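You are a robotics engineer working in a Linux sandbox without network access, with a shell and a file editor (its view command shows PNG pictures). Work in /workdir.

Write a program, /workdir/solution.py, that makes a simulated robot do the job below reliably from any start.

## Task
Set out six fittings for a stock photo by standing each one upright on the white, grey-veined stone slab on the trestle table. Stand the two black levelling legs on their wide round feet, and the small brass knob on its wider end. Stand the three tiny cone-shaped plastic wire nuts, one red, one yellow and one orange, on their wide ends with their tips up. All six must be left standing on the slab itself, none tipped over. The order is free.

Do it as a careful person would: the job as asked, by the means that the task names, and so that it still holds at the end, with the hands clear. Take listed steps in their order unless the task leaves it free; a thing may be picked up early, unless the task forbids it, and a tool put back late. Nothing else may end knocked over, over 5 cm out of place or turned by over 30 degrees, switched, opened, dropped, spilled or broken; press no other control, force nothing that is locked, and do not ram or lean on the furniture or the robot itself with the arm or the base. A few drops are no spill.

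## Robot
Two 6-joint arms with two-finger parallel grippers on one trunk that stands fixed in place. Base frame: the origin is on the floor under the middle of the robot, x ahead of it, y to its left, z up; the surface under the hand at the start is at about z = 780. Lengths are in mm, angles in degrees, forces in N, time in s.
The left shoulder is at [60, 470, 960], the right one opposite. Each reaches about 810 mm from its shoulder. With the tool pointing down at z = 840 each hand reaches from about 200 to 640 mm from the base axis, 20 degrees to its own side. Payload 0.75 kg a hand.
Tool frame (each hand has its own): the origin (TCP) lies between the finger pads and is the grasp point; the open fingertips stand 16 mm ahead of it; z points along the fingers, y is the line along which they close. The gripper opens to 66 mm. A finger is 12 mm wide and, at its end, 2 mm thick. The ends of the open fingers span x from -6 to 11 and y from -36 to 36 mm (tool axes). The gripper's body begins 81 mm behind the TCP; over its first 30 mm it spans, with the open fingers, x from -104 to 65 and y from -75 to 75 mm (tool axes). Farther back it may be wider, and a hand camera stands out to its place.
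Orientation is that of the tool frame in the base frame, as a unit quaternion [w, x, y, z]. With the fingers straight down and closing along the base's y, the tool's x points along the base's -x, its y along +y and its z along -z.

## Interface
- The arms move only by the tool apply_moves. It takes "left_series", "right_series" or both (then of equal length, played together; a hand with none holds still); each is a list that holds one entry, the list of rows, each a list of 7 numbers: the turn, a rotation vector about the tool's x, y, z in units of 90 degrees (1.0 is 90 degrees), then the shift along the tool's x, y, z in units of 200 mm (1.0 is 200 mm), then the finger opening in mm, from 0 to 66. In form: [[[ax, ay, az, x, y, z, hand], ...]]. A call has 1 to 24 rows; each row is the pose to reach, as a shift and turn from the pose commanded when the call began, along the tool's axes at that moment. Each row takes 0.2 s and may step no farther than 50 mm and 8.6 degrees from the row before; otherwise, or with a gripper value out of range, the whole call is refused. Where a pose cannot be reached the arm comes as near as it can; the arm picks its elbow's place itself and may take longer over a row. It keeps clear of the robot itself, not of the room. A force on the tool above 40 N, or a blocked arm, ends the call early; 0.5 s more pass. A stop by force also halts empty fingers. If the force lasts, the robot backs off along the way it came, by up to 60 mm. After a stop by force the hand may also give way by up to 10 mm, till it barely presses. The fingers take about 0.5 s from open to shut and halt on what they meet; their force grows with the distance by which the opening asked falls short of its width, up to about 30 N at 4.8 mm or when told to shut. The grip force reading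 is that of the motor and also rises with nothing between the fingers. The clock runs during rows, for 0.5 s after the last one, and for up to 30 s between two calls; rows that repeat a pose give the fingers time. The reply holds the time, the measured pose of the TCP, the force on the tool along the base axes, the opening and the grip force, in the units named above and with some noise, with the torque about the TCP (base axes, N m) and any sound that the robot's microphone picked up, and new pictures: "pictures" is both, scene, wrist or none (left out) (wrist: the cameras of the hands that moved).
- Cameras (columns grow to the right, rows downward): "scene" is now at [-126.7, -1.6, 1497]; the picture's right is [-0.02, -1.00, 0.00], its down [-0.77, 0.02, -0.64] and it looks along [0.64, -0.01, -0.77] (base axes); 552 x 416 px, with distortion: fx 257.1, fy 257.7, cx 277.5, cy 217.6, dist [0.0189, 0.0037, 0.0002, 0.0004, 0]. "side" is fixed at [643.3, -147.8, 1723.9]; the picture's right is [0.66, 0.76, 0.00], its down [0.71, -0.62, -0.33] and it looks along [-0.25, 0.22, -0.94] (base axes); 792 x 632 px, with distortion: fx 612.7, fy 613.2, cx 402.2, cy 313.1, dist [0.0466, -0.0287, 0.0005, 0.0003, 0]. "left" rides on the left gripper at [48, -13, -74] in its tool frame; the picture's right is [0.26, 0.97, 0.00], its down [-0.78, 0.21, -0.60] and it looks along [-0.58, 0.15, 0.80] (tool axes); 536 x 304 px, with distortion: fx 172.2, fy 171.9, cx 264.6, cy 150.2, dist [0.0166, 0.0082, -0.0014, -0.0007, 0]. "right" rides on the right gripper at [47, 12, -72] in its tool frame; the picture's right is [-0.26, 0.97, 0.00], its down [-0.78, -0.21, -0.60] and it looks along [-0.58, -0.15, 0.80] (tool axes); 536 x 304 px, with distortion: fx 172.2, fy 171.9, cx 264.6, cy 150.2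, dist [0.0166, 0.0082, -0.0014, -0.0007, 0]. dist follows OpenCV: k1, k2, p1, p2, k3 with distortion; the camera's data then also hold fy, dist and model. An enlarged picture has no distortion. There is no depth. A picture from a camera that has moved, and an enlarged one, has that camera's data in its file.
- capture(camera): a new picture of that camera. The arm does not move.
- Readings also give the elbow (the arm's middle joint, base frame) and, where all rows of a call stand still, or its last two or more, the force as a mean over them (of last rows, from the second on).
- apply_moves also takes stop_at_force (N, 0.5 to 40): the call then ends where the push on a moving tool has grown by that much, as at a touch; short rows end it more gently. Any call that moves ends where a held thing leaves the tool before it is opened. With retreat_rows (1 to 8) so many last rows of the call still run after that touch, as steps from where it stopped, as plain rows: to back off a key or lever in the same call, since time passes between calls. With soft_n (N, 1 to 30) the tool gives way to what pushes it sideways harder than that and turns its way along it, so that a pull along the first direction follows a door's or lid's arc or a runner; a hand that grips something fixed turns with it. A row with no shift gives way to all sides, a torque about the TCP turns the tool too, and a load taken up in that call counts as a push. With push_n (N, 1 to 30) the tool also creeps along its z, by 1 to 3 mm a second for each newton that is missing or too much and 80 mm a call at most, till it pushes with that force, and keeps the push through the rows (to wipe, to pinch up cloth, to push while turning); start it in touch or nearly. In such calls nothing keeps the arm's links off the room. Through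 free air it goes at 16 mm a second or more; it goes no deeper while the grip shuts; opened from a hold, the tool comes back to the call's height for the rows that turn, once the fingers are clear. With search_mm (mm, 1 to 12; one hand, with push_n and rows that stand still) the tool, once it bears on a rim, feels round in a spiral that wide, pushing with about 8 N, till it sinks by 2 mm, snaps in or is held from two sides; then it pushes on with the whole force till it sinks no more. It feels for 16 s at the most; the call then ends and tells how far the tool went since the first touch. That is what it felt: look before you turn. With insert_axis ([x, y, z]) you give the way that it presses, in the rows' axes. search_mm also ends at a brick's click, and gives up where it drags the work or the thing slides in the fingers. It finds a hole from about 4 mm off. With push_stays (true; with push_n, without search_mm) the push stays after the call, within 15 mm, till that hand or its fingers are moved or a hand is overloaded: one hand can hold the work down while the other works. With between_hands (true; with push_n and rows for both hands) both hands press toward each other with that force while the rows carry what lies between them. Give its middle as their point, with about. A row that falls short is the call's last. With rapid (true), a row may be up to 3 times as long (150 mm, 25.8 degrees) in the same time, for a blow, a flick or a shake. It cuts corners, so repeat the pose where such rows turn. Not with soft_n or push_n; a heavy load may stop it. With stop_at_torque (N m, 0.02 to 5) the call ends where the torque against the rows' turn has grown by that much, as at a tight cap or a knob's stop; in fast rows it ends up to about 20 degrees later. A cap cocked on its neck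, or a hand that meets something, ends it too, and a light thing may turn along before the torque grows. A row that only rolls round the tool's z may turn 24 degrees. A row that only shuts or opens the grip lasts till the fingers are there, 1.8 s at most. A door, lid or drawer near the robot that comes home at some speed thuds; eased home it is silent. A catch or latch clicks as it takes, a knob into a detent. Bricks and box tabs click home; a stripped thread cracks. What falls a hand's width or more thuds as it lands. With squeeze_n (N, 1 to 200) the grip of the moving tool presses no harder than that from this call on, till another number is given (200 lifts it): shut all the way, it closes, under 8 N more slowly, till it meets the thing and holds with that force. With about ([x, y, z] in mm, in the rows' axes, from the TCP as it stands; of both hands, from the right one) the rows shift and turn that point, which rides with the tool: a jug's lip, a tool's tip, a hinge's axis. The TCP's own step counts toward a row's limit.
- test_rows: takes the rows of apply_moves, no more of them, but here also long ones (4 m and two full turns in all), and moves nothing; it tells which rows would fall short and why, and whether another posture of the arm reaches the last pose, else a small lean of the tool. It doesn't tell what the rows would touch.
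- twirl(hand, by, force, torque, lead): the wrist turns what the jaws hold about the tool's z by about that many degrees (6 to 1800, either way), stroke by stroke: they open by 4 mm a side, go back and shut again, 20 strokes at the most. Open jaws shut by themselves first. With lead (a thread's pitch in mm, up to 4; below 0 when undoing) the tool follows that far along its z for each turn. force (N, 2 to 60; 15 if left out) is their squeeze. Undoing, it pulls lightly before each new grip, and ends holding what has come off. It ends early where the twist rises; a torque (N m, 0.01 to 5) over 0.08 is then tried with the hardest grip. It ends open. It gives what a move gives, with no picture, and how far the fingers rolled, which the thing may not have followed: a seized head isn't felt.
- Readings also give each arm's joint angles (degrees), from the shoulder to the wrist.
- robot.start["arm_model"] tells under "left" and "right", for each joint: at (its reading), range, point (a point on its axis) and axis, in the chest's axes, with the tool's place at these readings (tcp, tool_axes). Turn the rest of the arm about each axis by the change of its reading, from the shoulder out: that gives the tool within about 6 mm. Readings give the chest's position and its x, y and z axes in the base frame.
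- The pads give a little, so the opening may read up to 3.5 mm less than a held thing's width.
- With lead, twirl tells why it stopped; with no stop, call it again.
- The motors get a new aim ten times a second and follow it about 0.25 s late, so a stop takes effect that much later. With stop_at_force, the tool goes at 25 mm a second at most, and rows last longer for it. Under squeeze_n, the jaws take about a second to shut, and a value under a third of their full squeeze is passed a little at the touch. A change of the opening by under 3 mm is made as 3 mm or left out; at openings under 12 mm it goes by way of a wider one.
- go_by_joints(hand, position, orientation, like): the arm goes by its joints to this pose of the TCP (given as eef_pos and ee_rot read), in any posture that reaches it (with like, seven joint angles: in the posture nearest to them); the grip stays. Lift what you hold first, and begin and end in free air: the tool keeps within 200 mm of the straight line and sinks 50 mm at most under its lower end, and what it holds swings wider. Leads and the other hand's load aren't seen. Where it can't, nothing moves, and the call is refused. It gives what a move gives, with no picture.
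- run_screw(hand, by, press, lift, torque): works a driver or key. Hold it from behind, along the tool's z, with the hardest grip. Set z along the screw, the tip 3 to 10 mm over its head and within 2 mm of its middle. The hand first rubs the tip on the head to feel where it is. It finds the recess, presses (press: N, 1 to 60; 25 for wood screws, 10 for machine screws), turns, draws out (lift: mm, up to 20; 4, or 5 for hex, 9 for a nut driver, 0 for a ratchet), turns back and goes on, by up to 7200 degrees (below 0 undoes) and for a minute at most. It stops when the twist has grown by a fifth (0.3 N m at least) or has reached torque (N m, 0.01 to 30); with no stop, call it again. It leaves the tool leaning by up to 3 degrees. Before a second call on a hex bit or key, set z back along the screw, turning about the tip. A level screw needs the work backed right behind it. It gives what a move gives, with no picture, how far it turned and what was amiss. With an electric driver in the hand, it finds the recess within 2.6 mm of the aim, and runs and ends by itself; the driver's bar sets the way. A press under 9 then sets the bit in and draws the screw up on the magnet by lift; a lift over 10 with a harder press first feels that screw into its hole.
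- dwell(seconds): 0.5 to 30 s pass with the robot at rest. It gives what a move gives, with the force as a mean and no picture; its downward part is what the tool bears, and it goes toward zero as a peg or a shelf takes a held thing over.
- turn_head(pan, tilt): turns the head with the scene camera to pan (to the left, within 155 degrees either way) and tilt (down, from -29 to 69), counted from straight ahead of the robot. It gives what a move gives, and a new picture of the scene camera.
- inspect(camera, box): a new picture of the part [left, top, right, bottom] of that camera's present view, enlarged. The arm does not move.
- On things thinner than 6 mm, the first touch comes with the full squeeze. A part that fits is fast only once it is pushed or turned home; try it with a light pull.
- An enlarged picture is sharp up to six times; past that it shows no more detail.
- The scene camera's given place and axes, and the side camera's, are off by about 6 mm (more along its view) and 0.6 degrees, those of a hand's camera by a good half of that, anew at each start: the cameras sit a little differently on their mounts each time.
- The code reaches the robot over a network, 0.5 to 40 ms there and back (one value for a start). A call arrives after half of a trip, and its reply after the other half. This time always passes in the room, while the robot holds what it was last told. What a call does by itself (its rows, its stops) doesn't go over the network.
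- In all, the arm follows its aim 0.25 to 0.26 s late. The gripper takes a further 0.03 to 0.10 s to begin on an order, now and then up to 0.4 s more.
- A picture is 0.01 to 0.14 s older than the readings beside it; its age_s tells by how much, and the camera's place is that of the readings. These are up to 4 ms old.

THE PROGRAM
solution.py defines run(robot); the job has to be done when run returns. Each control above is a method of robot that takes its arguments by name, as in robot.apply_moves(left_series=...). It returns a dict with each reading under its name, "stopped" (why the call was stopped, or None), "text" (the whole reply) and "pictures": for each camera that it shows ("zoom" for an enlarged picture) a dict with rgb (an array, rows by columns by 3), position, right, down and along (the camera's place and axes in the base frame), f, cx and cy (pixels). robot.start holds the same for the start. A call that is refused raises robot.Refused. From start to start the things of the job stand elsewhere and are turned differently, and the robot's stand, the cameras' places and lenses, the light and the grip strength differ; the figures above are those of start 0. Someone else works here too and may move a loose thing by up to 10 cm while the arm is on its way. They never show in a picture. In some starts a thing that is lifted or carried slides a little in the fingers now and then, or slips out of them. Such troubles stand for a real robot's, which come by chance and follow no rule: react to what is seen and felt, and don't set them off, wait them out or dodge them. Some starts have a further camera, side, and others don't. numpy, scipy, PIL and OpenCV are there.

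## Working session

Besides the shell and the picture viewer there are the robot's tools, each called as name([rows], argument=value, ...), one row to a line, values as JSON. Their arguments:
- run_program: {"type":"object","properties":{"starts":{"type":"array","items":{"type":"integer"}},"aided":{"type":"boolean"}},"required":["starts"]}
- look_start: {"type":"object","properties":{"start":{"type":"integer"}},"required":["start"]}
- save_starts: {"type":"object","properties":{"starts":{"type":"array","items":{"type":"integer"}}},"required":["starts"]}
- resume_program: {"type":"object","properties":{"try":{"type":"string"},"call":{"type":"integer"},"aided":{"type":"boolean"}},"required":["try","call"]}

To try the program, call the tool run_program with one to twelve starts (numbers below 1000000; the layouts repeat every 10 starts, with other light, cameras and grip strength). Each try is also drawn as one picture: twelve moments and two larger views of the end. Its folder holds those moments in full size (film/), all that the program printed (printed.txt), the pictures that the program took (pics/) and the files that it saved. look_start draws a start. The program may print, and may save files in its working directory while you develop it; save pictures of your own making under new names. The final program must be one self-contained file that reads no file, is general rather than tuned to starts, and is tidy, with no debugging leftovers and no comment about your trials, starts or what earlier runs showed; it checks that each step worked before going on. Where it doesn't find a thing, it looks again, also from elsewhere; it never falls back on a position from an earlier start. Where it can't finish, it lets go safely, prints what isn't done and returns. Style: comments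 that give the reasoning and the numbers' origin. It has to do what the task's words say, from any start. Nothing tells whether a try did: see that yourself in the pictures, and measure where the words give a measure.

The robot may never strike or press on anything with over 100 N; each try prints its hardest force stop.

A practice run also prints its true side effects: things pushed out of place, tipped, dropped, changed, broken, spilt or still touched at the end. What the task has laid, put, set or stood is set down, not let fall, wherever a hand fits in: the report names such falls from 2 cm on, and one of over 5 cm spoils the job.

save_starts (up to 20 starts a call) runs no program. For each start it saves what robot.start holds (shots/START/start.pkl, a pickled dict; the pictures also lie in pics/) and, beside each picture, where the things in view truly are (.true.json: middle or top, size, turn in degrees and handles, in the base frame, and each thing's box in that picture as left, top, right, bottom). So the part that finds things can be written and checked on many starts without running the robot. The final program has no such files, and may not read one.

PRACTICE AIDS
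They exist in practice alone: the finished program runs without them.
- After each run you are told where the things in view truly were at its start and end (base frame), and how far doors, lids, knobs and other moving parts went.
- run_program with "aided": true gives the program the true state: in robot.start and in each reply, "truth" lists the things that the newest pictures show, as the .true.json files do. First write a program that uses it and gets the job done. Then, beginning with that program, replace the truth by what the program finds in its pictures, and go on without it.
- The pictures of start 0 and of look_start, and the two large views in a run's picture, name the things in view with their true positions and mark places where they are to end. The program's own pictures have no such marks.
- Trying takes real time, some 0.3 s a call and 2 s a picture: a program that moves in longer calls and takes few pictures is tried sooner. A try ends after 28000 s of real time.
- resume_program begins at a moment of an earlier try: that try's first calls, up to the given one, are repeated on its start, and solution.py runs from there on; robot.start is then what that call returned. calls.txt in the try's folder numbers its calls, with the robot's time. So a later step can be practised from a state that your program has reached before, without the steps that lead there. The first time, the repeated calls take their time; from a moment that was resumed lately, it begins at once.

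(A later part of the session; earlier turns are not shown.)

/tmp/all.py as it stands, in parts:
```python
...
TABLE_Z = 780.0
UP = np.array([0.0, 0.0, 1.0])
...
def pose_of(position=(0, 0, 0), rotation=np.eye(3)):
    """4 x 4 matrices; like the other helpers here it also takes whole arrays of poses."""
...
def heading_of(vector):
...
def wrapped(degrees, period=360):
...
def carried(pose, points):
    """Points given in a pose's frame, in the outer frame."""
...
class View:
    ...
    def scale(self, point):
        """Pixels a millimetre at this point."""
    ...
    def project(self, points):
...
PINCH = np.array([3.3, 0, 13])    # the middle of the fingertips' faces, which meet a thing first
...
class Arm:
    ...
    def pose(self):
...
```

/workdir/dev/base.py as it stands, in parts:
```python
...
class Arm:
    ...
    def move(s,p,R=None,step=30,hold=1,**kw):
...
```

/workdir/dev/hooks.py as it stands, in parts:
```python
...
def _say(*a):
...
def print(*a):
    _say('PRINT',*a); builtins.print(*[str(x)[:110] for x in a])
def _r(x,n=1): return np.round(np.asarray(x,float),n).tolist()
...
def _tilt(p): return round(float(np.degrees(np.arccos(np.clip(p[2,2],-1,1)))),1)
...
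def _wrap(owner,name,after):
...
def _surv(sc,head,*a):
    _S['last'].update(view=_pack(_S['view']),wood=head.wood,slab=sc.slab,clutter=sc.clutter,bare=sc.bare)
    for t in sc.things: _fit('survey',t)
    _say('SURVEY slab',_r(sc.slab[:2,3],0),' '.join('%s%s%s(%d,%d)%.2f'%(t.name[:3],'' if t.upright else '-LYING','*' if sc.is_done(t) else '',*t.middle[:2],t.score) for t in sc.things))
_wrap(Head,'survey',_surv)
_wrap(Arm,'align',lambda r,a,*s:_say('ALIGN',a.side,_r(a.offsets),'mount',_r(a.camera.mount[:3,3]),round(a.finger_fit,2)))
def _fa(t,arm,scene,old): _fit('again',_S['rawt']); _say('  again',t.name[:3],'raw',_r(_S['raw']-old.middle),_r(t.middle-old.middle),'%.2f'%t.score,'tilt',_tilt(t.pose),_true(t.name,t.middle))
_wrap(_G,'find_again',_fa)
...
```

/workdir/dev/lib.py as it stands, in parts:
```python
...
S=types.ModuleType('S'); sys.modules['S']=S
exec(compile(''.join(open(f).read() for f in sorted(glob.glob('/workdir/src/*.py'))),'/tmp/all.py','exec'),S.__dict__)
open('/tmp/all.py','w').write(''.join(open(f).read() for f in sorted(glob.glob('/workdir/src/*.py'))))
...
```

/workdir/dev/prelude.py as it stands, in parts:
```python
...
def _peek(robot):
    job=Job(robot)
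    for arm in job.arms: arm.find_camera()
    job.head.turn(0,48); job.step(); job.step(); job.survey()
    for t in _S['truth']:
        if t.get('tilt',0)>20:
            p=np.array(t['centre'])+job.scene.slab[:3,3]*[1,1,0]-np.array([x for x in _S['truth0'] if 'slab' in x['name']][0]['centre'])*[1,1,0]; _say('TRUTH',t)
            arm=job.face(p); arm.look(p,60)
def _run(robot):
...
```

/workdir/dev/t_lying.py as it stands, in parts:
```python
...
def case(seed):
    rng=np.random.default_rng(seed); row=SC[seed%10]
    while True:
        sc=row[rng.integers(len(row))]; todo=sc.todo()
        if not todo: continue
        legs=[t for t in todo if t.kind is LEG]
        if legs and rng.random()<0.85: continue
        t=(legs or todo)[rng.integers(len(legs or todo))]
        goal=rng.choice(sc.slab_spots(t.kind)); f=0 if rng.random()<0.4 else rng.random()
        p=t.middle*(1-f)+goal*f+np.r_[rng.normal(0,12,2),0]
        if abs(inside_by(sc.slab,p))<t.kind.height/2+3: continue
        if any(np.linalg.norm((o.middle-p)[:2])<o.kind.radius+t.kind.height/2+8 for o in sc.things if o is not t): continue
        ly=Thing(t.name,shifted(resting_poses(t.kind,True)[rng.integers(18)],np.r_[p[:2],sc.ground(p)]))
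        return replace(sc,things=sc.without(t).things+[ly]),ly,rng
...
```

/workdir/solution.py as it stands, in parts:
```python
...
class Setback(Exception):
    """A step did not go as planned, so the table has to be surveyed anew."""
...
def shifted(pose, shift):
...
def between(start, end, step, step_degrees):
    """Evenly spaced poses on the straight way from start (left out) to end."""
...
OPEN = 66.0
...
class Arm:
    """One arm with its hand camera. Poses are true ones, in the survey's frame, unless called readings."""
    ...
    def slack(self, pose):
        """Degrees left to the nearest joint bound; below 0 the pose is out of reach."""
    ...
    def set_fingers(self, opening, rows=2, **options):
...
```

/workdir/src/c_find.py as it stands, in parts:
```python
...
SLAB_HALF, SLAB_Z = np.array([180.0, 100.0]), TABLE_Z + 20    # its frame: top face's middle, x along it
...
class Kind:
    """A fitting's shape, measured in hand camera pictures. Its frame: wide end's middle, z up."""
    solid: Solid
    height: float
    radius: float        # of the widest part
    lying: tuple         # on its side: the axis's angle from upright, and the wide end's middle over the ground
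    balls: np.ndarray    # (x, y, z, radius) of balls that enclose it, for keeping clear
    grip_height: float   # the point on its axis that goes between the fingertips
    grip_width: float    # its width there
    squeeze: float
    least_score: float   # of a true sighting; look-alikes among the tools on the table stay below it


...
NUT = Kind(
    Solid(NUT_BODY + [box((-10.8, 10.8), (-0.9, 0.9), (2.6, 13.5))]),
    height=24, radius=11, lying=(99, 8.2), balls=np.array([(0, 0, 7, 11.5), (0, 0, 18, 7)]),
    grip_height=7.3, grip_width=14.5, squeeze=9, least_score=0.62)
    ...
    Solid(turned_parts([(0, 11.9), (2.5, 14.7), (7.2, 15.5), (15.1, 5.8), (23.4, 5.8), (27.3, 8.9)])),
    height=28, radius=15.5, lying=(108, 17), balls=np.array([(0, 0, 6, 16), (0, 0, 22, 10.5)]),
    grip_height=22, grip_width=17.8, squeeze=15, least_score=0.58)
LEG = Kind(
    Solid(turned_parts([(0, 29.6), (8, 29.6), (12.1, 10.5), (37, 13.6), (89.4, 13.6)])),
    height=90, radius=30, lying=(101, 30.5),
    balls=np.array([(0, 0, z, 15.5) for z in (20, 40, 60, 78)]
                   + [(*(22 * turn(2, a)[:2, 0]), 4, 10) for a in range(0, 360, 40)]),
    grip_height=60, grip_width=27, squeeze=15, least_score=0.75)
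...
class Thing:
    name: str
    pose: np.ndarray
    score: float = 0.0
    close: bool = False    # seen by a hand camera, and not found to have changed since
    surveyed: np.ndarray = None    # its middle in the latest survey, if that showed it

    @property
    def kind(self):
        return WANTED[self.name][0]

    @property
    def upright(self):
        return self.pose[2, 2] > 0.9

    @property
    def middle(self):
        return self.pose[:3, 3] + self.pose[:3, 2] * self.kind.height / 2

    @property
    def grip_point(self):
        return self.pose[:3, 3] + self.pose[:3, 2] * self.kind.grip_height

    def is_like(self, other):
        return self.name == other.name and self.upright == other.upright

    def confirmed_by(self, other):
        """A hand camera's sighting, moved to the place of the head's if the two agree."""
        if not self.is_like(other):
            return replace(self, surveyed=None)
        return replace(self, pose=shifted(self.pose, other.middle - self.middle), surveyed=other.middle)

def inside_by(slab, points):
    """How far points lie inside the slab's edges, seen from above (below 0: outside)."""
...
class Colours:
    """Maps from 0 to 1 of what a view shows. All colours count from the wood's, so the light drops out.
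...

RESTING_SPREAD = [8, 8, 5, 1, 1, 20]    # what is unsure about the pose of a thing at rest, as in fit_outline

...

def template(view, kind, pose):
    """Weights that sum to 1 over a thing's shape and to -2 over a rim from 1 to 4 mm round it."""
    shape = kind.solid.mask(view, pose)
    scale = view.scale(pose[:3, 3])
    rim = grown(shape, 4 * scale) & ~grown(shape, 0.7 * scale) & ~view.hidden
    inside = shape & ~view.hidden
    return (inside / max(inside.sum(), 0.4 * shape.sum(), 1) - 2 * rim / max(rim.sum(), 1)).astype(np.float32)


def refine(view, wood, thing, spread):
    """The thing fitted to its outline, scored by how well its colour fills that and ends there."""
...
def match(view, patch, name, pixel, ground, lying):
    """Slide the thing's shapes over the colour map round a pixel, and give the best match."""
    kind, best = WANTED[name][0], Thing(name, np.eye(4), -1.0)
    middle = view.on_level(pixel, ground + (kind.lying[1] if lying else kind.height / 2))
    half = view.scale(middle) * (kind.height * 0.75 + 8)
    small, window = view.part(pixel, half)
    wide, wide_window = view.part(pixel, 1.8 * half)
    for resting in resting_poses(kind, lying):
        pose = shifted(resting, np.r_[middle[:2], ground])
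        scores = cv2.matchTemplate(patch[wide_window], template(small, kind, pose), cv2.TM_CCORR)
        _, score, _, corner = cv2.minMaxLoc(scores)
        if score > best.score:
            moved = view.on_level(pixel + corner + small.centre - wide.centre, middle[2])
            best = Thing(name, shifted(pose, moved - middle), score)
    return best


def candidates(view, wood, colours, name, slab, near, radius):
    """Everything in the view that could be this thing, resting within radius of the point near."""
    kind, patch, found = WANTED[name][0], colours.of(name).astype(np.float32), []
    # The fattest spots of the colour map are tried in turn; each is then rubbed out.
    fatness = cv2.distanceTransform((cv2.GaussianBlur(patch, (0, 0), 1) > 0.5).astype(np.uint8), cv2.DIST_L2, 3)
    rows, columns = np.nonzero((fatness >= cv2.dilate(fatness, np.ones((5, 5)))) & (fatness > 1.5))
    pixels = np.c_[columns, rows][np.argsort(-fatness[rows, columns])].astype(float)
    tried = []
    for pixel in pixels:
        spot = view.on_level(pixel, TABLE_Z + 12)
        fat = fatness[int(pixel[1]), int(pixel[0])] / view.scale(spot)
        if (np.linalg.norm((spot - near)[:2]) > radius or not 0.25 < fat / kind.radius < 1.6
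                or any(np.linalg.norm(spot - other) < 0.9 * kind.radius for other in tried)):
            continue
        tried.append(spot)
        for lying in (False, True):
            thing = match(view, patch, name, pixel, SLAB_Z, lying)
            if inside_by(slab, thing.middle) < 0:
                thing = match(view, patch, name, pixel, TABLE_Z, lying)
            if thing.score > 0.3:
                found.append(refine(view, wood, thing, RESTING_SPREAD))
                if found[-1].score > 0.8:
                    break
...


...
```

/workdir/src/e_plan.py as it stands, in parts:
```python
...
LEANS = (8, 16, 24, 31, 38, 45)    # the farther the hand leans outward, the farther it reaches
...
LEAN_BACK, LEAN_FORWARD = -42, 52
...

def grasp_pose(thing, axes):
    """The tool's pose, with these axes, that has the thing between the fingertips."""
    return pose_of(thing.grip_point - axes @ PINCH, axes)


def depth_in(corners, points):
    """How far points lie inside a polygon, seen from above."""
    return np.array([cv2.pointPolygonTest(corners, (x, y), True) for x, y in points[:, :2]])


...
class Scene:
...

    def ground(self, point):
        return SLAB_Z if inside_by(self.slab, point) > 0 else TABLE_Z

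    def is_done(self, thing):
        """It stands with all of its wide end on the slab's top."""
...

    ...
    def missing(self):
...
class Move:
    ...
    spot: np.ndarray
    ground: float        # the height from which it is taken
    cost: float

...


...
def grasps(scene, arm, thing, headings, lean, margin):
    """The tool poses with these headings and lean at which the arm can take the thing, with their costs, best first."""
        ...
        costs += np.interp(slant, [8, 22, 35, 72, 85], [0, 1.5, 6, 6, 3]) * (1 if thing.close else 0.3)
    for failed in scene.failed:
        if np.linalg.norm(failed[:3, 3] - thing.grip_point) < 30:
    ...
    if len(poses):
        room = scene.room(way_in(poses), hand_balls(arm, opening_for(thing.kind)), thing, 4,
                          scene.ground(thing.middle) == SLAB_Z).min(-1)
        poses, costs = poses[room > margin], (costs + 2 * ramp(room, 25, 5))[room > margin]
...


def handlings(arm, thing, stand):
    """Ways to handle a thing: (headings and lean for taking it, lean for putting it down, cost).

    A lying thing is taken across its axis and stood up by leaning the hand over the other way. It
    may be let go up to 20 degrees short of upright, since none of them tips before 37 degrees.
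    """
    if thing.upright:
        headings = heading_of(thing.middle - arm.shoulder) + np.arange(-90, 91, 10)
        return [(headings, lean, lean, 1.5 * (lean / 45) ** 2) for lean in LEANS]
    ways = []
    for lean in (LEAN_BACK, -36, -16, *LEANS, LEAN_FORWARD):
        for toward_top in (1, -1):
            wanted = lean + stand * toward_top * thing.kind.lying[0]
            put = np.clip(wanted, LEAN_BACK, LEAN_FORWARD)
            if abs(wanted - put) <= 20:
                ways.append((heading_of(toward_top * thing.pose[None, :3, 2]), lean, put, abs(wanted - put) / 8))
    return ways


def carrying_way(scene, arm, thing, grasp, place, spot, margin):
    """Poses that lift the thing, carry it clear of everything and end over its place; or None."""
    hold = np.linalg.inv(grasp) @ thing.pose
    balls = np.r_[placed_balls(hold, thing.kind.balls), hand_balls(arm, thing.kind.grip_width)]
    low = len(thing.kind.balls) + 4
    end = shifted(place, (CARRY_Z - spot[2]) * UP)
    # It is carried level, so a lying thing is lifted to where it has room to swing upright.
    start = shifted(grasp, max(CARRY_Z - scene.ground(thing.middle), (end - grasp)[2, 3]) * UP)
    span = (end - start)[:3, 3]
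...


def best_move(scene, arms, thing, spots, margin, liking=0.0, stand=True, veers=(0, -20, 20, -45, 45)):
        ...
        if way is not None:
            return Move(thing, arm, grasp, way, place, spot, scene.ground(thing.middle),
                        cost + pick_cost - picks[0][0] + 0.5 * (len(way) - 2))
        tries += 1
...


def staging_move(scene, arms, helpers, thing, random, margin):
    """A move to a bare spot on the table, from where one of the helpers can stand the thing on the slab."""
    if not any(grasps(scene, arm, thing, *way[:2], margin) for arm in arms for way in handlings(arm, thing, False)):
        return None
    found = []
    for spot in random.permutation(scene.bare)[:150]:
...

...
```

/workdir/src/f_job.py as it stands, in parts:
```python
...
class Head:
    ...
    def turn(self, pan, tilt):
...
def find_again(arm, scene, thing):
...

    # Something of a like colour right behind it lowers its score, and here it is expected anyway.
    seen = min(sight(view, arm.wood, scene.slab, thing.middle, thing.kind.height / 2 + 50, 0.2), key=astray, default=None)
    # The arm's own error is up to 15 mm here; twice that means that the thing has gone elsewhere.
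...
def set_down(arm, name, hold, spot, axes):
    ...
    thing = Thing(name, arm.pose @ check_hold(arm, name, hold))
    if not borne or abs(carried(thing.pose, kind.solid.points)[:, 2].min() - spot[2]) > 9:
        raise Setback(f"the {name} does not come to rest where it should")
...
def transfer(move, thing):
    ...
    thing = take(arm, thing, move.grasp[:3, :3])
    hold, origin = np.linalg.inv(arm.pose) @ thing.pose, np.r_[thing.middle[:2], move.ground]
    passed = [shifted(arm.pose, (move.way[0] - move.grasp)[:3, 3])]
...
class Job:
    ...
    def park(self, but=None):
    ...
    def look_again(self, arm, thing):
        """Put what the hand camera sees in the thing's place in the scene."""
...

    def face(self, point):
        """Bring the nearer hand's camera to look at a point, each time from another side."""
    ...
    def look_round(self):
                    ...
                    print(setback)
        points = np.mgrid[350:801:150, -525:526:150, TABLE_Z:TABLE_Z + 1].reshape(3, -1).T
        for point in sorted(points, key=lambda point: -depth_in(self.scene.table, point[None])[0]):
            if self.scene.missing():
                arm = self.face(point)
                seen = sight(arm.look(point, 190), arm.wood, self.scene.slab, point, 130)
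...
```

```bash
cd /workdir && cp -r src /tmp/src_018 && cat > dev/ed.py <<'E'
def sub(p,old,new):
    s=open(p).read(); assert s.count(old)>=1,(p,old); open(p,'w').write(s.replace(old,new))
def block(p,a,b,new):
    s=open(p).read(); i=s.index(a); j=s.index(b,i) if b else len(s); open(p,'w').write(s[:i]+new+s[j:])
a,b,c,d,e,f=['/workdir/src/'+n+'.py' for n in 'a_geom b_view c_find d_arm e_plan f_job'.split()]
E
PYTHONPATH=dev python3 - <<'E'
from ed import *
sub(c,"    lying: tuple         # on its side: the axis's angle from upright, and the wide end's middle over the ground\n",
      "    lying: tuple         # its ways of lying: the axis's angle from upright, its middle's height, its roll\n")
sub(c,'lying=(99, 8.2), balls','lying=((102, 6.3, 0), (99, 5.3, 90)), balls')
sub(c,'lying=(108, 17), balls','lying=((113, 14, 0), (90, 15, 0)), balls')
sub(c,'lying=(101, 30.5),','lying=((101, 22, 0),),')
block(c,'''    @property
    def upright''','''    @property
    def middle''','''    @property
    def tilt(self):
        return np.degrees(np.arccos(np.clip(self.pose[2, 2], -1, 1)))

    @property
    def upright(self):
        return self.tilt < 15

    @property
    def bottom(self):
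        return carried(self.pose, self.kind.solid.points)[:, 2].min()

    @property
    def ground(self):
        return SLAB_Z if self.bottom > (TABLE_Z + SLAB_Z) / 2 - 2 else TABLE_Z

''')
block(c,'RESTING_SPREAD =','def template','''# What is unsure, as in fit_outline, about the pose of a thing on level ground and of one propped on the slab's edge.
RESTING_SPREAD, PROPPED_SPREAD = [8, 8, 5, 1, 1, 20], [8, 8, 5, 15, 15, 20]


def resting_poses(kind, lying):
    """Ways in which a thing may rest on the ground at the origin, its middle right over that."""
    if not lying:
        return [pose_of(rotation=turn(2, wings)) for wings in (range(0, 180, 20) if kind is NUT else [0])]
    return [pose_of(height * UP, turn(2, heading) @ turn(1, tilt) @ turn(2, roll)) @ pose_of(-kind.height / 2 * UP)
            for tilt, height, roll in kind.lying for heading in range(0, 360, 20)]


''')
sub(c,'(kind.lying[1] if lying','(kind.lying[0][1] if lying')
block(c,'''            if thing.score > 0.3:''',None,'''            if thing.score < 0.2:
                continue
            thing = refine(view, wood, thing, RESTING_SPREAD)
            found.append(thing)
            if thing.score < 0.85 and abs(inside_by(slab, thing.middle)) < 0.7 * kind.height:
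                for _ in range(4):
                    thing = refine(view, wood, thing, PROPPED_SPREAD)
                found.append(replace(thing, score=thing.score - 0.08))    # the freer fit has to be clearly better
    return found


def sight(view, wood, slab, near, radius, expected=None):
    """The things that a view shows. Where two would take the same place, the better fit counts."""
    def rank(thing):
        # Seen from above at a slant, a thing lying with its top pointing away has nearly the outline
        # of an upright one; so the less likely of the two has to fit clearly better.
        return -thing.score - 0.06 * (thing.is_like(expected) if expected else thing.upright)

    colours, things = Colours(view, wood), []
    for thing in sorted((thing for name in WANTED for thing in candidates(view, wood, colours, name, slab, near, radius)), key=rank):
        # Something of a like colour right behind a thing lowers its score, so less is asked of an expected one.
        if (thing.score > thing.kind.least_score - (0.2 if expected and thing.name == expected.name else 0)
                and sum(other.name == thing.name for other in things) < WANTED[thing.name][1]
                and all(np.linalg.norm(view.project(other.middle) - view.project(thing.middle))
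                        > view.scale(thing.middle) * min(other.kind.radius, thing.kind.radius) for other in things)):
            things.append(thing)
    return things
''')
sub(f,'''    # Something of a like colour right behind it lowers its score, and here it is expected anyway.
''','')
sub(f,'thing.kind.height / 2 + 50, 0.2)','thing.kind.height / 2 + 50, thing)')
sub(f,'abs(carried(thing.pose, kind.solid.points)[:, 2].min() - spot[2])','abs(thing.bottom - spot[2])')
sub(f,'np.r_[thing.middle[:2], move.ground]','np.r_[thing.middle[:2], thing.ground]')
# planning
block(e,'def grasp_pose','def depth_in','''def grasp_pose(thing, axes):
    """The tool's pose, with these axes, that has the thing between the fingertips; end to end, by its middle."""
    endwise = abs(axes[..., :, 1] @ thing.pose[:3, 2]) > 0.7
    return pose_of(np.where(endwise[..., None], thing.middle, thing.grip_point) - axes @ PINCH, axes)


''')
block(e,'    def ground(self, point)','    def is_done','')
sub(e,'''    ground: float        # the height from which it is taken
''','')
sub(e,'''thing, 4,
                          scene.ground(thing.middle) == SLAB_Z).min(-1)''','''thing, 4, thing.ground == SLAB_Z).min(-1)''')
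sub(e,'CARRY_Z - scene.ground(thing.middle)','CARRY_Z - thing.ground')
sub(e,'''way, place, spot, scene.ground(thing.middle),
                        cost''','''way, place, spot, cost''')
sub(e,'''    for failed in scene.failed:''','''    if not thing.upright:
        costs += abs(wrapped(headings - heading_of(thing.pose[:3, 2]), 90)) / 15
    for failed in scene.failed:''')
block(e,'def handlings','def carrying_way','''def handlings(arm, thing, stand):
    """Ways to handle a thing: (headings and lean for taking it, lean for putting it down, cost).

    To stand a fallen thing up, the hand takes it across its axis and then leans over by as much as it
    is tilted. It may be let go 20 degrees short of upright, since none of them tips before 30 degrees.
    If it is only to be moved to a better place, a small one may also be taken by its ends.
    """
    if thing.upright:
        headings = heading_of(thing.middle - arm.shoulder) + np.arange(-90, 91, 10)
        return [(headings, lean, lean, 1.5 * (lean / 45) ** 2) for lean in LEANS]
    along = heading_of(thing.pose[None, :3, 2])
    if not stand:
        return [(along + side + np.arange(-24, 25, 8), lean, lean, 0) for lean in LEANS
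                for side in range(0, 360, 180 if thing.kind is LEG else 90)]
    ways = []
    for lean in (LEAN_BACK, -36, -28, -16, -8, *LEANS, LEAN_FORWARD):
        for side, tilt in ((0, thing.tilt), (180, -thing.tilt)):
            put = np.clip(lean + tilt, LEAN_BACK, LEAN_FORWARD)
            if abs(lean + tilt - put) <= 20:
                ways.append((along + side, lean, put, abs(lean + tilt - put) / 8))
    return ways


''')
sub(e,'''    if not any(grasps(scene, arm, thing, *way[:2], margin) for arm in arms for way in handlings(arm, thing, False)):
        return None''','''    if not any(grasps(scene, arm, thing, *way[:2], margin)
               for arm in arms for stand in (False, True) for way in handlings(arm, thing, stand)):
        return None''')
# disputed things get two looks
block(f,'    def face(self, point):','        points = np.mgrid','''    def face(self, point, aside):
        """Bring the nearer hand's camera to look at a point, from about aside degrees off the straight way."""
        arm = min(self.arms, key=lambda arm: np.linalg.norm(arm.shoulder - point))
        self.park(but=arm)
        arm.face(point, 170, aside + self.random.uniform(-12, 12))
        return arm

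    def look_round(self):
        """Look by hand at whatever the head and a hand have not both seen alike, and search for what is missing."""
        for thing in [thing for thing in self.scene.things if not thing.close or thing.surveyed is None]:
            try:
                # From one side a lying thing may look upright, but not from two.
                thing = self.look_again(self.face(thing.middle, -22), thing)
                if thing.upright:
                    self.look_again(self.face(thing.middle, 22), thing)
            except Setback as setback:
                print(setback)
''')
sub(f,'arm = self.face(point)','arm = self.face(point, 0)')
sub('dev/t_lying.py','resting_poses(t.kind,True)[rng.integers(18)],np.r_[p[:2],sc.ground(p)]','rng.choice(resting_poses(t.kind,True)),np.r_[p[:2],SLAB_Z if inside_by(sc.slab,p)>0 else TABLE_Z]')
E
cd dev; rm -f /tmp/scenes.pkl; time OMP_NUM_THREADS=1 python3 t_lying.py 160
```

```text
Counter({('staged', 12, False): 78, ('direct', 12, False): 69, ('NONE', 0, True): 6, ('staged', 8, True): 4, ('staged', 8, False): 2, ('NONE', 0, False): 1}) max time 17.0
20 NONE 0 3 red wire nut [630.   8. 806.] -80 edge 89 None
44 NONE 0 1 orange wire nut [734. 190. 806.] 180 edge 22 None
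56 NONE 0 2 brass knob [659. -17. 814.] 0 edge 76 None
89 NONE 0 0 brass knob [587. 102. 814.] -160 edge 88 None
116 NONE 0 3 orange wire nut [702.  80. 805.] -100 edge 33 None
135 NONE 0 2 yellow wire nut [700. 290. 806.] -160 edge 40 None
143 NONE 0 2 brass knob [609.  62. 814.] 0 edge 55 None
real	0m59.653s
user	1m51.939s
sys	0m0.704s
```

```bash
cd /workdir && cat > dev/drop.py <<'E'

# ======== development: let things fall during the carry ========
_DROP=dict(p=1.0,tilt=45,edge=0.3,names=('nut','knob','leg')); _D=dict(done={},move=None,rng=None)
_tr=transfer
def transfer(move,thing):
    _D['move']=move; _D['n']=0; _D['hold']=np.linalg.inv(move.grasp)@move.thing.pose
    try: return _tr(move,thing)
    finally: _D['move']=None
_gl=Arm.glide
def _glide(arm,*goals,**k):
    m=_D['move']
    if _D['rng'] is None: _D['rng']=np.random.default_rng(int(abs(arm.robot.start['left_eef_pos'][0]*10))+_DROP.get('seed',0))
    rng=_D['rng']
    if m is not None and arm.holding and goals[0] is m.way[-1] and m.thing.upright and m.thing.name.split()[-1] in _DROP['names'] and _D['done'].get(m.thing.name,0)<WANTED[m.thing.name][1]:
        _D['done'][m.thing.name]=_D['done'].get(m.thing.name,0)+1
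        if rng.random()<_DROP['p']:
            P=between(arm.pose,goals[0],3,4); ins=inside_by(_D['slab'],(P@_D['hold'])[:,:3,3]); edge=rng.random()<_DROP['edge']
            p=P[np.argmin(abs(ins+rng.uniform(-0.2,1)*m.thing.kind.radius))] if edge else P[rng.integers(len(P))]
            _gl(arm,p)
            if not edge:
                for _ in range(50):
                    q=p@pose_of(PINCH)@pose_of(rotation=turn(1,rng.uniform(-.4,.4)*_DROP['tilt'])@turn(2,rng.uniform(-2,2)*_DROP['tilt']))@pose_of(-PINCH)
                    if arm.slack(between(p,q,9,4)).min()>0 and _DROP['tilt']*.6<_tilt(q@_D['hold']): _gl(arm,shifted(q,6*UP)); break
            _say('DROP',m.thing.name,'edge' if edge else '',_r((arm.pose@_D['hold'])[:3,3],0),'tilt',_tilt(arm.pose@_D['hold']))
            arm.set_fingers(min(arm.width+30,OPEN),rows=3); raise Setback('dropped')
    return _gl(arm,*goals,**k)
Arm.glide=_glide
_wrap(Head,'survey',lambda sc,*a:_D.update(slab=sc.slab))
E
cat > dev/build.sh <<'E'
# sh dev/build.sh [drop|prelude "options"]
cd /workdir; cat src/*.py dev/hooks.py > solution.py
if [ "$1" = prelude ]; then cat dev/prelude.py >> solution.py; echo "_PRE.update($2)" >> solution.py; fi
if [ "$1" = drop ]; then cat dev/drop.py >> solution.py; echo "_DROP.update($2)" >> solution.py; fi
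python3 -c "import solution"
E
sed -i "s/job.face(p)/job.face(p,0)/" dev/prelude.py; sed -i "s/'tilt',_tilt(t.pose),_true/'tilt',_tilt(t.pose),'head %d'%heading_of(t.pose[:3,2]),_true/; s/'' if t.upright else '-LYING'/'' if t.upright else '-LYING%d'%t.tilt/; s/_r(a.offsets)/_r(a.offsets)/" dev/hooks.py; sed -i 's/builtins.print(\*\[str(x)\[:110\] for x in a\])/(builtins.print(*a) if "All six" in str(a) or "Not done" in str(a) else 0)/' dev/hooks.py; sh dev/build.sh drop "edge=0.3"
```

```text
(no output)
```

run_program(starts=[110,112,116,118], aided=true)

```text
start 110: the program ran to its end; ended at 1180 s after 715 calls; force stops 0; side effects: knob tipped; picture: runs/019_start110/film.png
truly, at the start (base frame, mm): levelling leg middle [432.0, 266.0, 825.0], turned 84.0 degrees; quartz sample slab middle [613.0, 82.0, 790.0], turned -83.0 degrees; levelling leg middle [638.0, 380.0, 825.0], turned -98.0 degrees; brass cabinet knob middle [525.0, -192.0, 794.0], turned -102.0 degrees; red wire nut middle [463.0, 133.0, 792.0], turned 146.0 degrees; yellow wire nut middle [435.0, 20.0, 792.0], turned -162.0 degrees; orange wire nut middle [427.0, -58.0, 792.0], turned 23.0 degrees; safety nose middle [519.0, 536.0, 810.0], slid to -0.0 (shut 0.0, open 6.0); magazine slide middle [390.0, 569.0, 816.0], slid to 0.0 (shut 0.0, open 125.0); strip of brads middle [419.0, 570.0, 810.0], turned 90.0 degrees; nailer magazine middle [409.0, 569.0, 795.0], slid to -0.0 (shut 0.0, open 0.0); magazine catch middle [324.0, 581.0, 816.0], turned to -0.0 degrees (shut 0.0, open 90.0); spare strip of brads middle [745.0, 400.0, 782.0], turned -180.0 degrees; nailer trigger middle [466.0, 660.0, 809.0], slid to -0.0 (shut 0.0, open 6.0); brad nailer middle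 [439.0, 638.0, 808.0], turned -90.0 degrees
truly, at the end (base frame, mm): levelling leg middle [508.0, 209.0, 845.0], turned 22.0 degrees; quartz sample slab middle [613.0, 82.0, 790.0], turned -83.0 degrees; levelling leg middle [614.0, 190.0, 845.0], turned -10.0 degrees; brass cabinet knob middle [564.0, -121.0, 794.0], turned 113.0 degrees; red wire nut middle [575.0, -21.0, 812.0], turned 110.0 degrees; yellow wire nut middle [449.0, -65.0, 786.0], turned 16.0 degrees; orange wire nut middle [427.0, -58.0, 792.0], turned 23.0 degrees; magazine slide middle [390.0, 569.0, 816.0], slid to 0.0 (shut 0.0, open 125.0); strip of brads middle [419.0, 570.0, 810.0], turned 90.0 degrees; magazine catch middle [324.0, 581.0, 816.0], turned to -0.0 degrees (shut 0.0, open 90.0); air hose coupler middle [348.0, 700.0, 854.0], turned -90.0 degrees; air coupler lock sleeve middle [348.0, 700.0, 853.0], turned to 0.0 degrees (shut 0.0, open 60.0); safety nose middle [519.0, 536.0, 810.0], slid to -0.0 (shut 0.0, open 6.0); nailer magazine middle [409.0, 569.0, 795.0], slid to -0.0 (shut 0.0, open 0.0); nailer trigger middle [466.0, 660.0, 809.0], slid to -0.0 (shut 0.0, open 6.0); brad nailer middle [439.0, 638.0, 808.0], turned -90.0 degrees
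truly, parts that move: safety nose slides from 0 (shut) to 6 (open) mm: -0 at the start, -0 to -0 on the way, -0 at the end; magazine slide slides from 0 (shut) to 125 (open) mm: 0 at the start, 0 to 0 on the way, 0 at the end; nailer magazine slides from 0 (shut) to 0 (open) mm: -0 at the start, -0 to -0 on the way, -0 at the end; magazine catch turns from 0 (shut) to 90 (open) degrees: -0 at the start, -0 to -0 on the way, -0 at the end; nailer trigger slides from 0 (shut) to 6 (open) mm: -0 at the start, -0 to -0 on the way, -0 at the end; air coupler lock sleeve turns from 0 (shut) to 60 (open) degrees: 0 at the start, 0 to 0 on the way, 0 at the end; orbit sander battery latch turns from 0 (shut) to 22 (open) degrees: 0 at the start, 0 to 0 on the way, 0 at the end; orbit sander switch turns from -25 (shut) to 25 (open) degrees: -25 at the start, -25 to -25 on the way, -25 at the end
Not done: a levelling leg was not found; a brass knob does not stand on the slab; a orange wire nut does not stand on the slab; a yellow wire nut does not stand on the slab

start 112: the program ran to its end; ended at 1692 s after 1235 calls; force stops 0; side effects: wire parts nut o3 on the floor; wire parts nut o3 was dropped, not set down; levelling leg was let fall 3 cm into its place; picture: runs/019_start112/film.png
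truly, at the start (base frame, mm): levelling leg middle [359.0, 257.0, 825.0], turned 26.0 degrees; quartz sample slab middle [640.0, 60.0, 790.0], turned 90.0 degrees; levelling leg middle [422.0, 356.0, 825.0], turned -153.0 degrees; brass cabinet knob middle [457.0, -225.0, 794.0], turned -100.0 degrees; red wire nut middle [513.0, 195.0, 792.0], turned 48.0 degrees; yellow wire nut middle [555.0, -193.0, 792.0], turned 138.0 degrees; orange wire nut middle [335.0, -53.0, 792.0], turned -56.0 degrees; safety nose middle [519.0, 586.0, 810.0], slid to -0.0 (shut 0.0, open 6.0); spare strip of brads middle [700.0, 360.0, 782.0], turned -180.0 degrees; magazine slide middle [390.0, 619.0, 816.0], slid to 0.0 (shut 0.0, open 125.0); strip of brads middle [419.0, 620.0, 810.0], turned 90.0 degrees; nailer magazine middle [410.0, 619.0, 795.0], slid to -0.0 (shut 0.0, open 0.0); magazine catch middle [324.0, 631.0, 816.0], turned to -0.0 degrees (shut 0.0, open 90.0); nailer trigger middle [466.0, 710.0, 809.0], slid to -0.0 (shut 0.0, open 6.0)
truly, at the end (base frame, mm): levelling leg middle [602.0, 93.0, 845.0], turned -171.0 degrees; quartz sample slab middle [640.0, 60.0, 790.0], turned 90.0 degrees; levelling leg middle [520.0, 275.0, 832.0], turned -164.0 degrees; brass cabinet knob middle [583.0, -80.0, 814.0], turned -9.0 degrees; red wire nut middle [627.0, 169.0, 812.0], turned 15.0 degrees; yellow wire nut middle [589.0, -26.0, 812.0], turned 110.0 degrees; orange wire nut middle [871.0, 113.0, 5.0], turned 46.0 degrees; magazine slide middle [390.0, 619.0, 816.0], slid to 0.0 (shut 0.0, open 125.0); strip of brads middle [419.0, 620.0, 810.0], turned 90.0 degrees; safety nose middle [519.0, 586.0, 810.0], slid to -0.0 (shut 0.0, open 6.0); magazine catch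 middle [324.0, 631.0, 816.0], turned to -0.0 degrees (shut 0.0, open 90.0); nailer magazine middle [410.0, 619.0, 795.0], slid to -0.0 (shut 0.0, open 0.0); air hose coupler middle [348.0, 750.0, 854.0], turned -90.0 degrees; air coupler lock sleeve middle [348.0, 750.0, 853.0], turned to 0.0 degrees (shut 0.0, open 60.0); nailer trigger middle [466.0, 710.0, 809.0], slid to -0.0 (shut 0.0, open 6.0); brad nailer middle [439.0, 688.0, 808.0], turned -90.0 degrees
truly, parts that move: safety nose slides from 0 (shut) to 6 (open) mm: -0 at the start, -0 to -0 on the way, -0 at the end; magazine slide slides from 0 (shut) to 125 (open) mm: 0 at the start, 0 to 0 on the way, 0 at the end; nailer magazine slides from 0 (shut) to 0 (open) mm: -0 at the start, -0 to -0 on the way, -0 at the end; magazine catch turns from 0 (shut) to 90 (open) degrees: -0 at the start, -0 to -0 on the way, -0 at the end; nailer trigger slides from 0 (shut) to 6 (open) mm: -0 at the start, -0 to -0 on the way, -0 at the end; air coupler lock sleeve turns from 0 (shut) to 60 (open) degrees: 0 at the start, 0 to 0 on the way, 0 at the end; orbit sander battery latch turns from 0 (shut) to 22 (open) degrees: 0 at the start, 0 to 0 on the way, 0 at the end; orbit sander switch turns from -25 (shut) to 25 (open) degrees: -25 at the start, -25 to -25 on the way, -25 at the end
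Not done: a orange wire nut was not found; a levelling leg does not stand on the slab

start 116: the program ran to its end; ended at 609 s after 471 calls; force stops 0; side effects: none; picture: runs/019_start116/film.png
truly, at the start (base frame, mm): levelling leg middle [438.0, 57.0, 825.0], turned -155.0 degrees; quartz sample slab middle [640.0, 64.0, 790.0], turned 90.0 degrees; levelling leg middle [421.0, 347.0, 825.0], turned 160.0 degrees; brass cabinet knob middle [645.0, -202.0, 794.0], turned -70.0 degrees; red wire nut middle [470.0, -62.0, 792.0], turned -30.0 degrees; yellow wire nut middle [393.0, -181.0, 792.0], turned -48.0 degrees; orange wire nut middle [504.0, -12.0, 792.0], turned 12.0 degrees; spare strip of brads middle [700.0, 364.0, 782.0], turned -180.0 degrees
truly, at the end (base frame, mm): levelling leg middle [665.0, 81.0, 845.0], turned 86.0 degrees; quartz sample slab middle [640.0, 64.0, 790.0], turned 90.0 degrees; levelling leg middle [615.0, 175.0, 845.0], turned 151.0 degrees; brass cabinet knob middle [651.0, -76.0, 814.0], turned -146.0 degrees; red wire nut middle [595.0, -36.0, 812.0], turned -49.0 degrees; yellow wire nut middle [563.0, -99.0, 812.0], turned -68.0 degrees; orange wire nut middle [572.0, 31.0, 812.0], turned -36.0 degrees; magazine slide middle [390.0, 619.0, 816.0], slid to 0.0 (shut 0.0, open 125.0); strip of brads middle [419.0, 620.0, 810.0], turned 90.0 degrees; magazine catch middle [324.0, 631.0, 816.0], turned to -0.0 degrees (shut 0.0, open 90.0); safety nose middle [519.0, 586.0, 810.0], slid to -0.0 (shut 0.0, open 6.0); nailer magazine middle [410.0, 619.0, 795.0], slid to -0.0 (shut 0.0, open 0.0); air hose coupler middle [348.0, 750.0, 854.0], turned -90.0 degrees; air coupler lock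 sleeve middle [348.0, 750.0, 853.0], turned to 0.0 degrees (shut 0.0, open 60.0); nailer trigger middle [466.0, 710.0, 809.0], slid to -0.0 (shut 0.0, open 6.0); brad nailer middle [439.0, 688.0, 808.0], turned -90.0 degrees
truly, parts that move: magazine slide slides from 0 (shut) to 125 (open) mm: 0 at the start, 0 to 0 on the way, 0 at the end; safety nose slides from 0 (shut) to 6 (open) mm: -0 at the start, -0 to -0 on the way, -0 at the end; magazine catch turns from 0 (shut) to 90 (open) degrees: -0 at the start, -0 to -0 on the way, -0 at the end; nailer magazine slides from 0 (shut) to 0 (open) mm: -0 at the start, -0 to -0 on the way, -0 at the end; air coupler lock sleeve turns from 0 (shut) to 60 (open) degrees: 0 at the start, 0 to 0 on the way, 0 at the end; nailer trigger slides from 0 (shut) to 6 (open) mm: -0 at the start, -0 to -0 on the way, -0 at the end; orbit sander battery latch turns from 0 (shut) to 22 (open) degrees: 0 at the start, 0 to 0 on the way, 0 at the end; orbit sander switch turns from -25 (shut) to 25 (open) degrees: -25 at the start, -25 to -25 on the way, -25 at the end
All six fittings stand on the slab.

start 118: the program ran to its end; ended at 876 s after 619 calls; force stops 0; side effects: none; picture: runs/019_start118/film.png
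truly, at the start (base frame, mm): levelling leg middle [366.0, 64.0, 825.0], turned 76.0 degrees; quartz sample slab middle [661.0, -86.0, 790.0], turned 84.0 degrees; levelling leg middle [476.0, 187.0, 825.0], turned -98.0 degrees; brass cabinet knob middle [536.0, -375.0, 794.0], turned -108.0 degrees; red wire nut middle [469.0, -261.0, 792.0], turned 137.0 degrees; yellow wire nut middle [490.0, -359.0, 792.0], turned 148.0 degrees; orange wire nut middle [345.0, -185.0, 792.0], turned 163.0 degrees
truly, at the end (base frame, mm): levelling leg middle [525.0, -28.0, 833.0], turned 83.0 degrees; quartz sample slab middle [661.0, -86.0, 790.0], turned 84.0 degrees; levelling leg middle [630.0, 42.0, 845.0], turned -160.0 degrees; brass cabinet knob middle [641.0, -56.0, 814.0], turned -88.0 degrees; red wire nut middle [589.0, -189.0, 812.0], turned -95.0 degrees; yellow wire nut middle [696.0, -207.0, 812.0], turned -48.0 degrees; orange wire nut middle [671.0, -128.0, 812.0], turned -80.0 degrees; air hose coupler middle [348.0, 550.0, 854.0], turned -90.0 degrees; air coupler lock sleeve middle [348.0, 550.0, 853.0], turned to 0.0 degrees (shut 0.0, open 60.0); nailer trigger middle [466.0, 510.0, 809.0], slid to -0.0 (shut 0.0, open 6.0); brad nailer middle [439.0, 488.0, 808.0], turned -90.0 degrees; magazine slide middle [390.0, 419.0, 816.0], slid to 0.0 (shut 0.0, open 125.0); strip of brads middle [419.0, 420.0, 810.0], turned 90.0 degrees; magazine catch middle [324.0, 431.0, 816.0], turned to -0.0 degrees (shut 0.0, open 90.0); nailer magazine middle [410.0, 419.0, 795.0], slid to -0.0 (shut 0.0, open 0.0); safety nose middle [519.0, 386.0, 810.0], slid to -0.0 (shut 0.0, open 6.0)
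truly, parts that move: air coupler lock sleeve turns from 0 (shut) to 60 (open) degrees: 0 at the start, 0 to 0 on the way, 0 at the end; nailer trigger slides from 0 (shut) to 6 (open) mm: -0 at the start, -0 to -0 on the way, -0 at the end; magazine slide slides from 0 (shut) to 125 (open) mm: 0 at the start, 0 to 0 on the way, 0 at the end; magazine catch turns from 0 (shut) to 90 (open) degrees: -0 at the start, -0 to -0 on the way, -0 at the end; nailer magazine slides from 0 (shut) to 0 (open) mm: -0 at the start, -0 to -0 on the way, -0 at the end; safety nose slides from 0 (shut) to 6 (open) mm: -0 at the start, -0 to -0 on the way, -0 at the end; orbit sander battery latch turns from 0 (shut) to 22 (open) degrees: 0 at the start, 0 to 0 on the way, 0 at the end; orbit sander switch turns from -25 (shut) to 25 (open) degrees: -25 at the start, -25 to -25 on the way, -25 at the end
Not done: a levelling leg was not found
```

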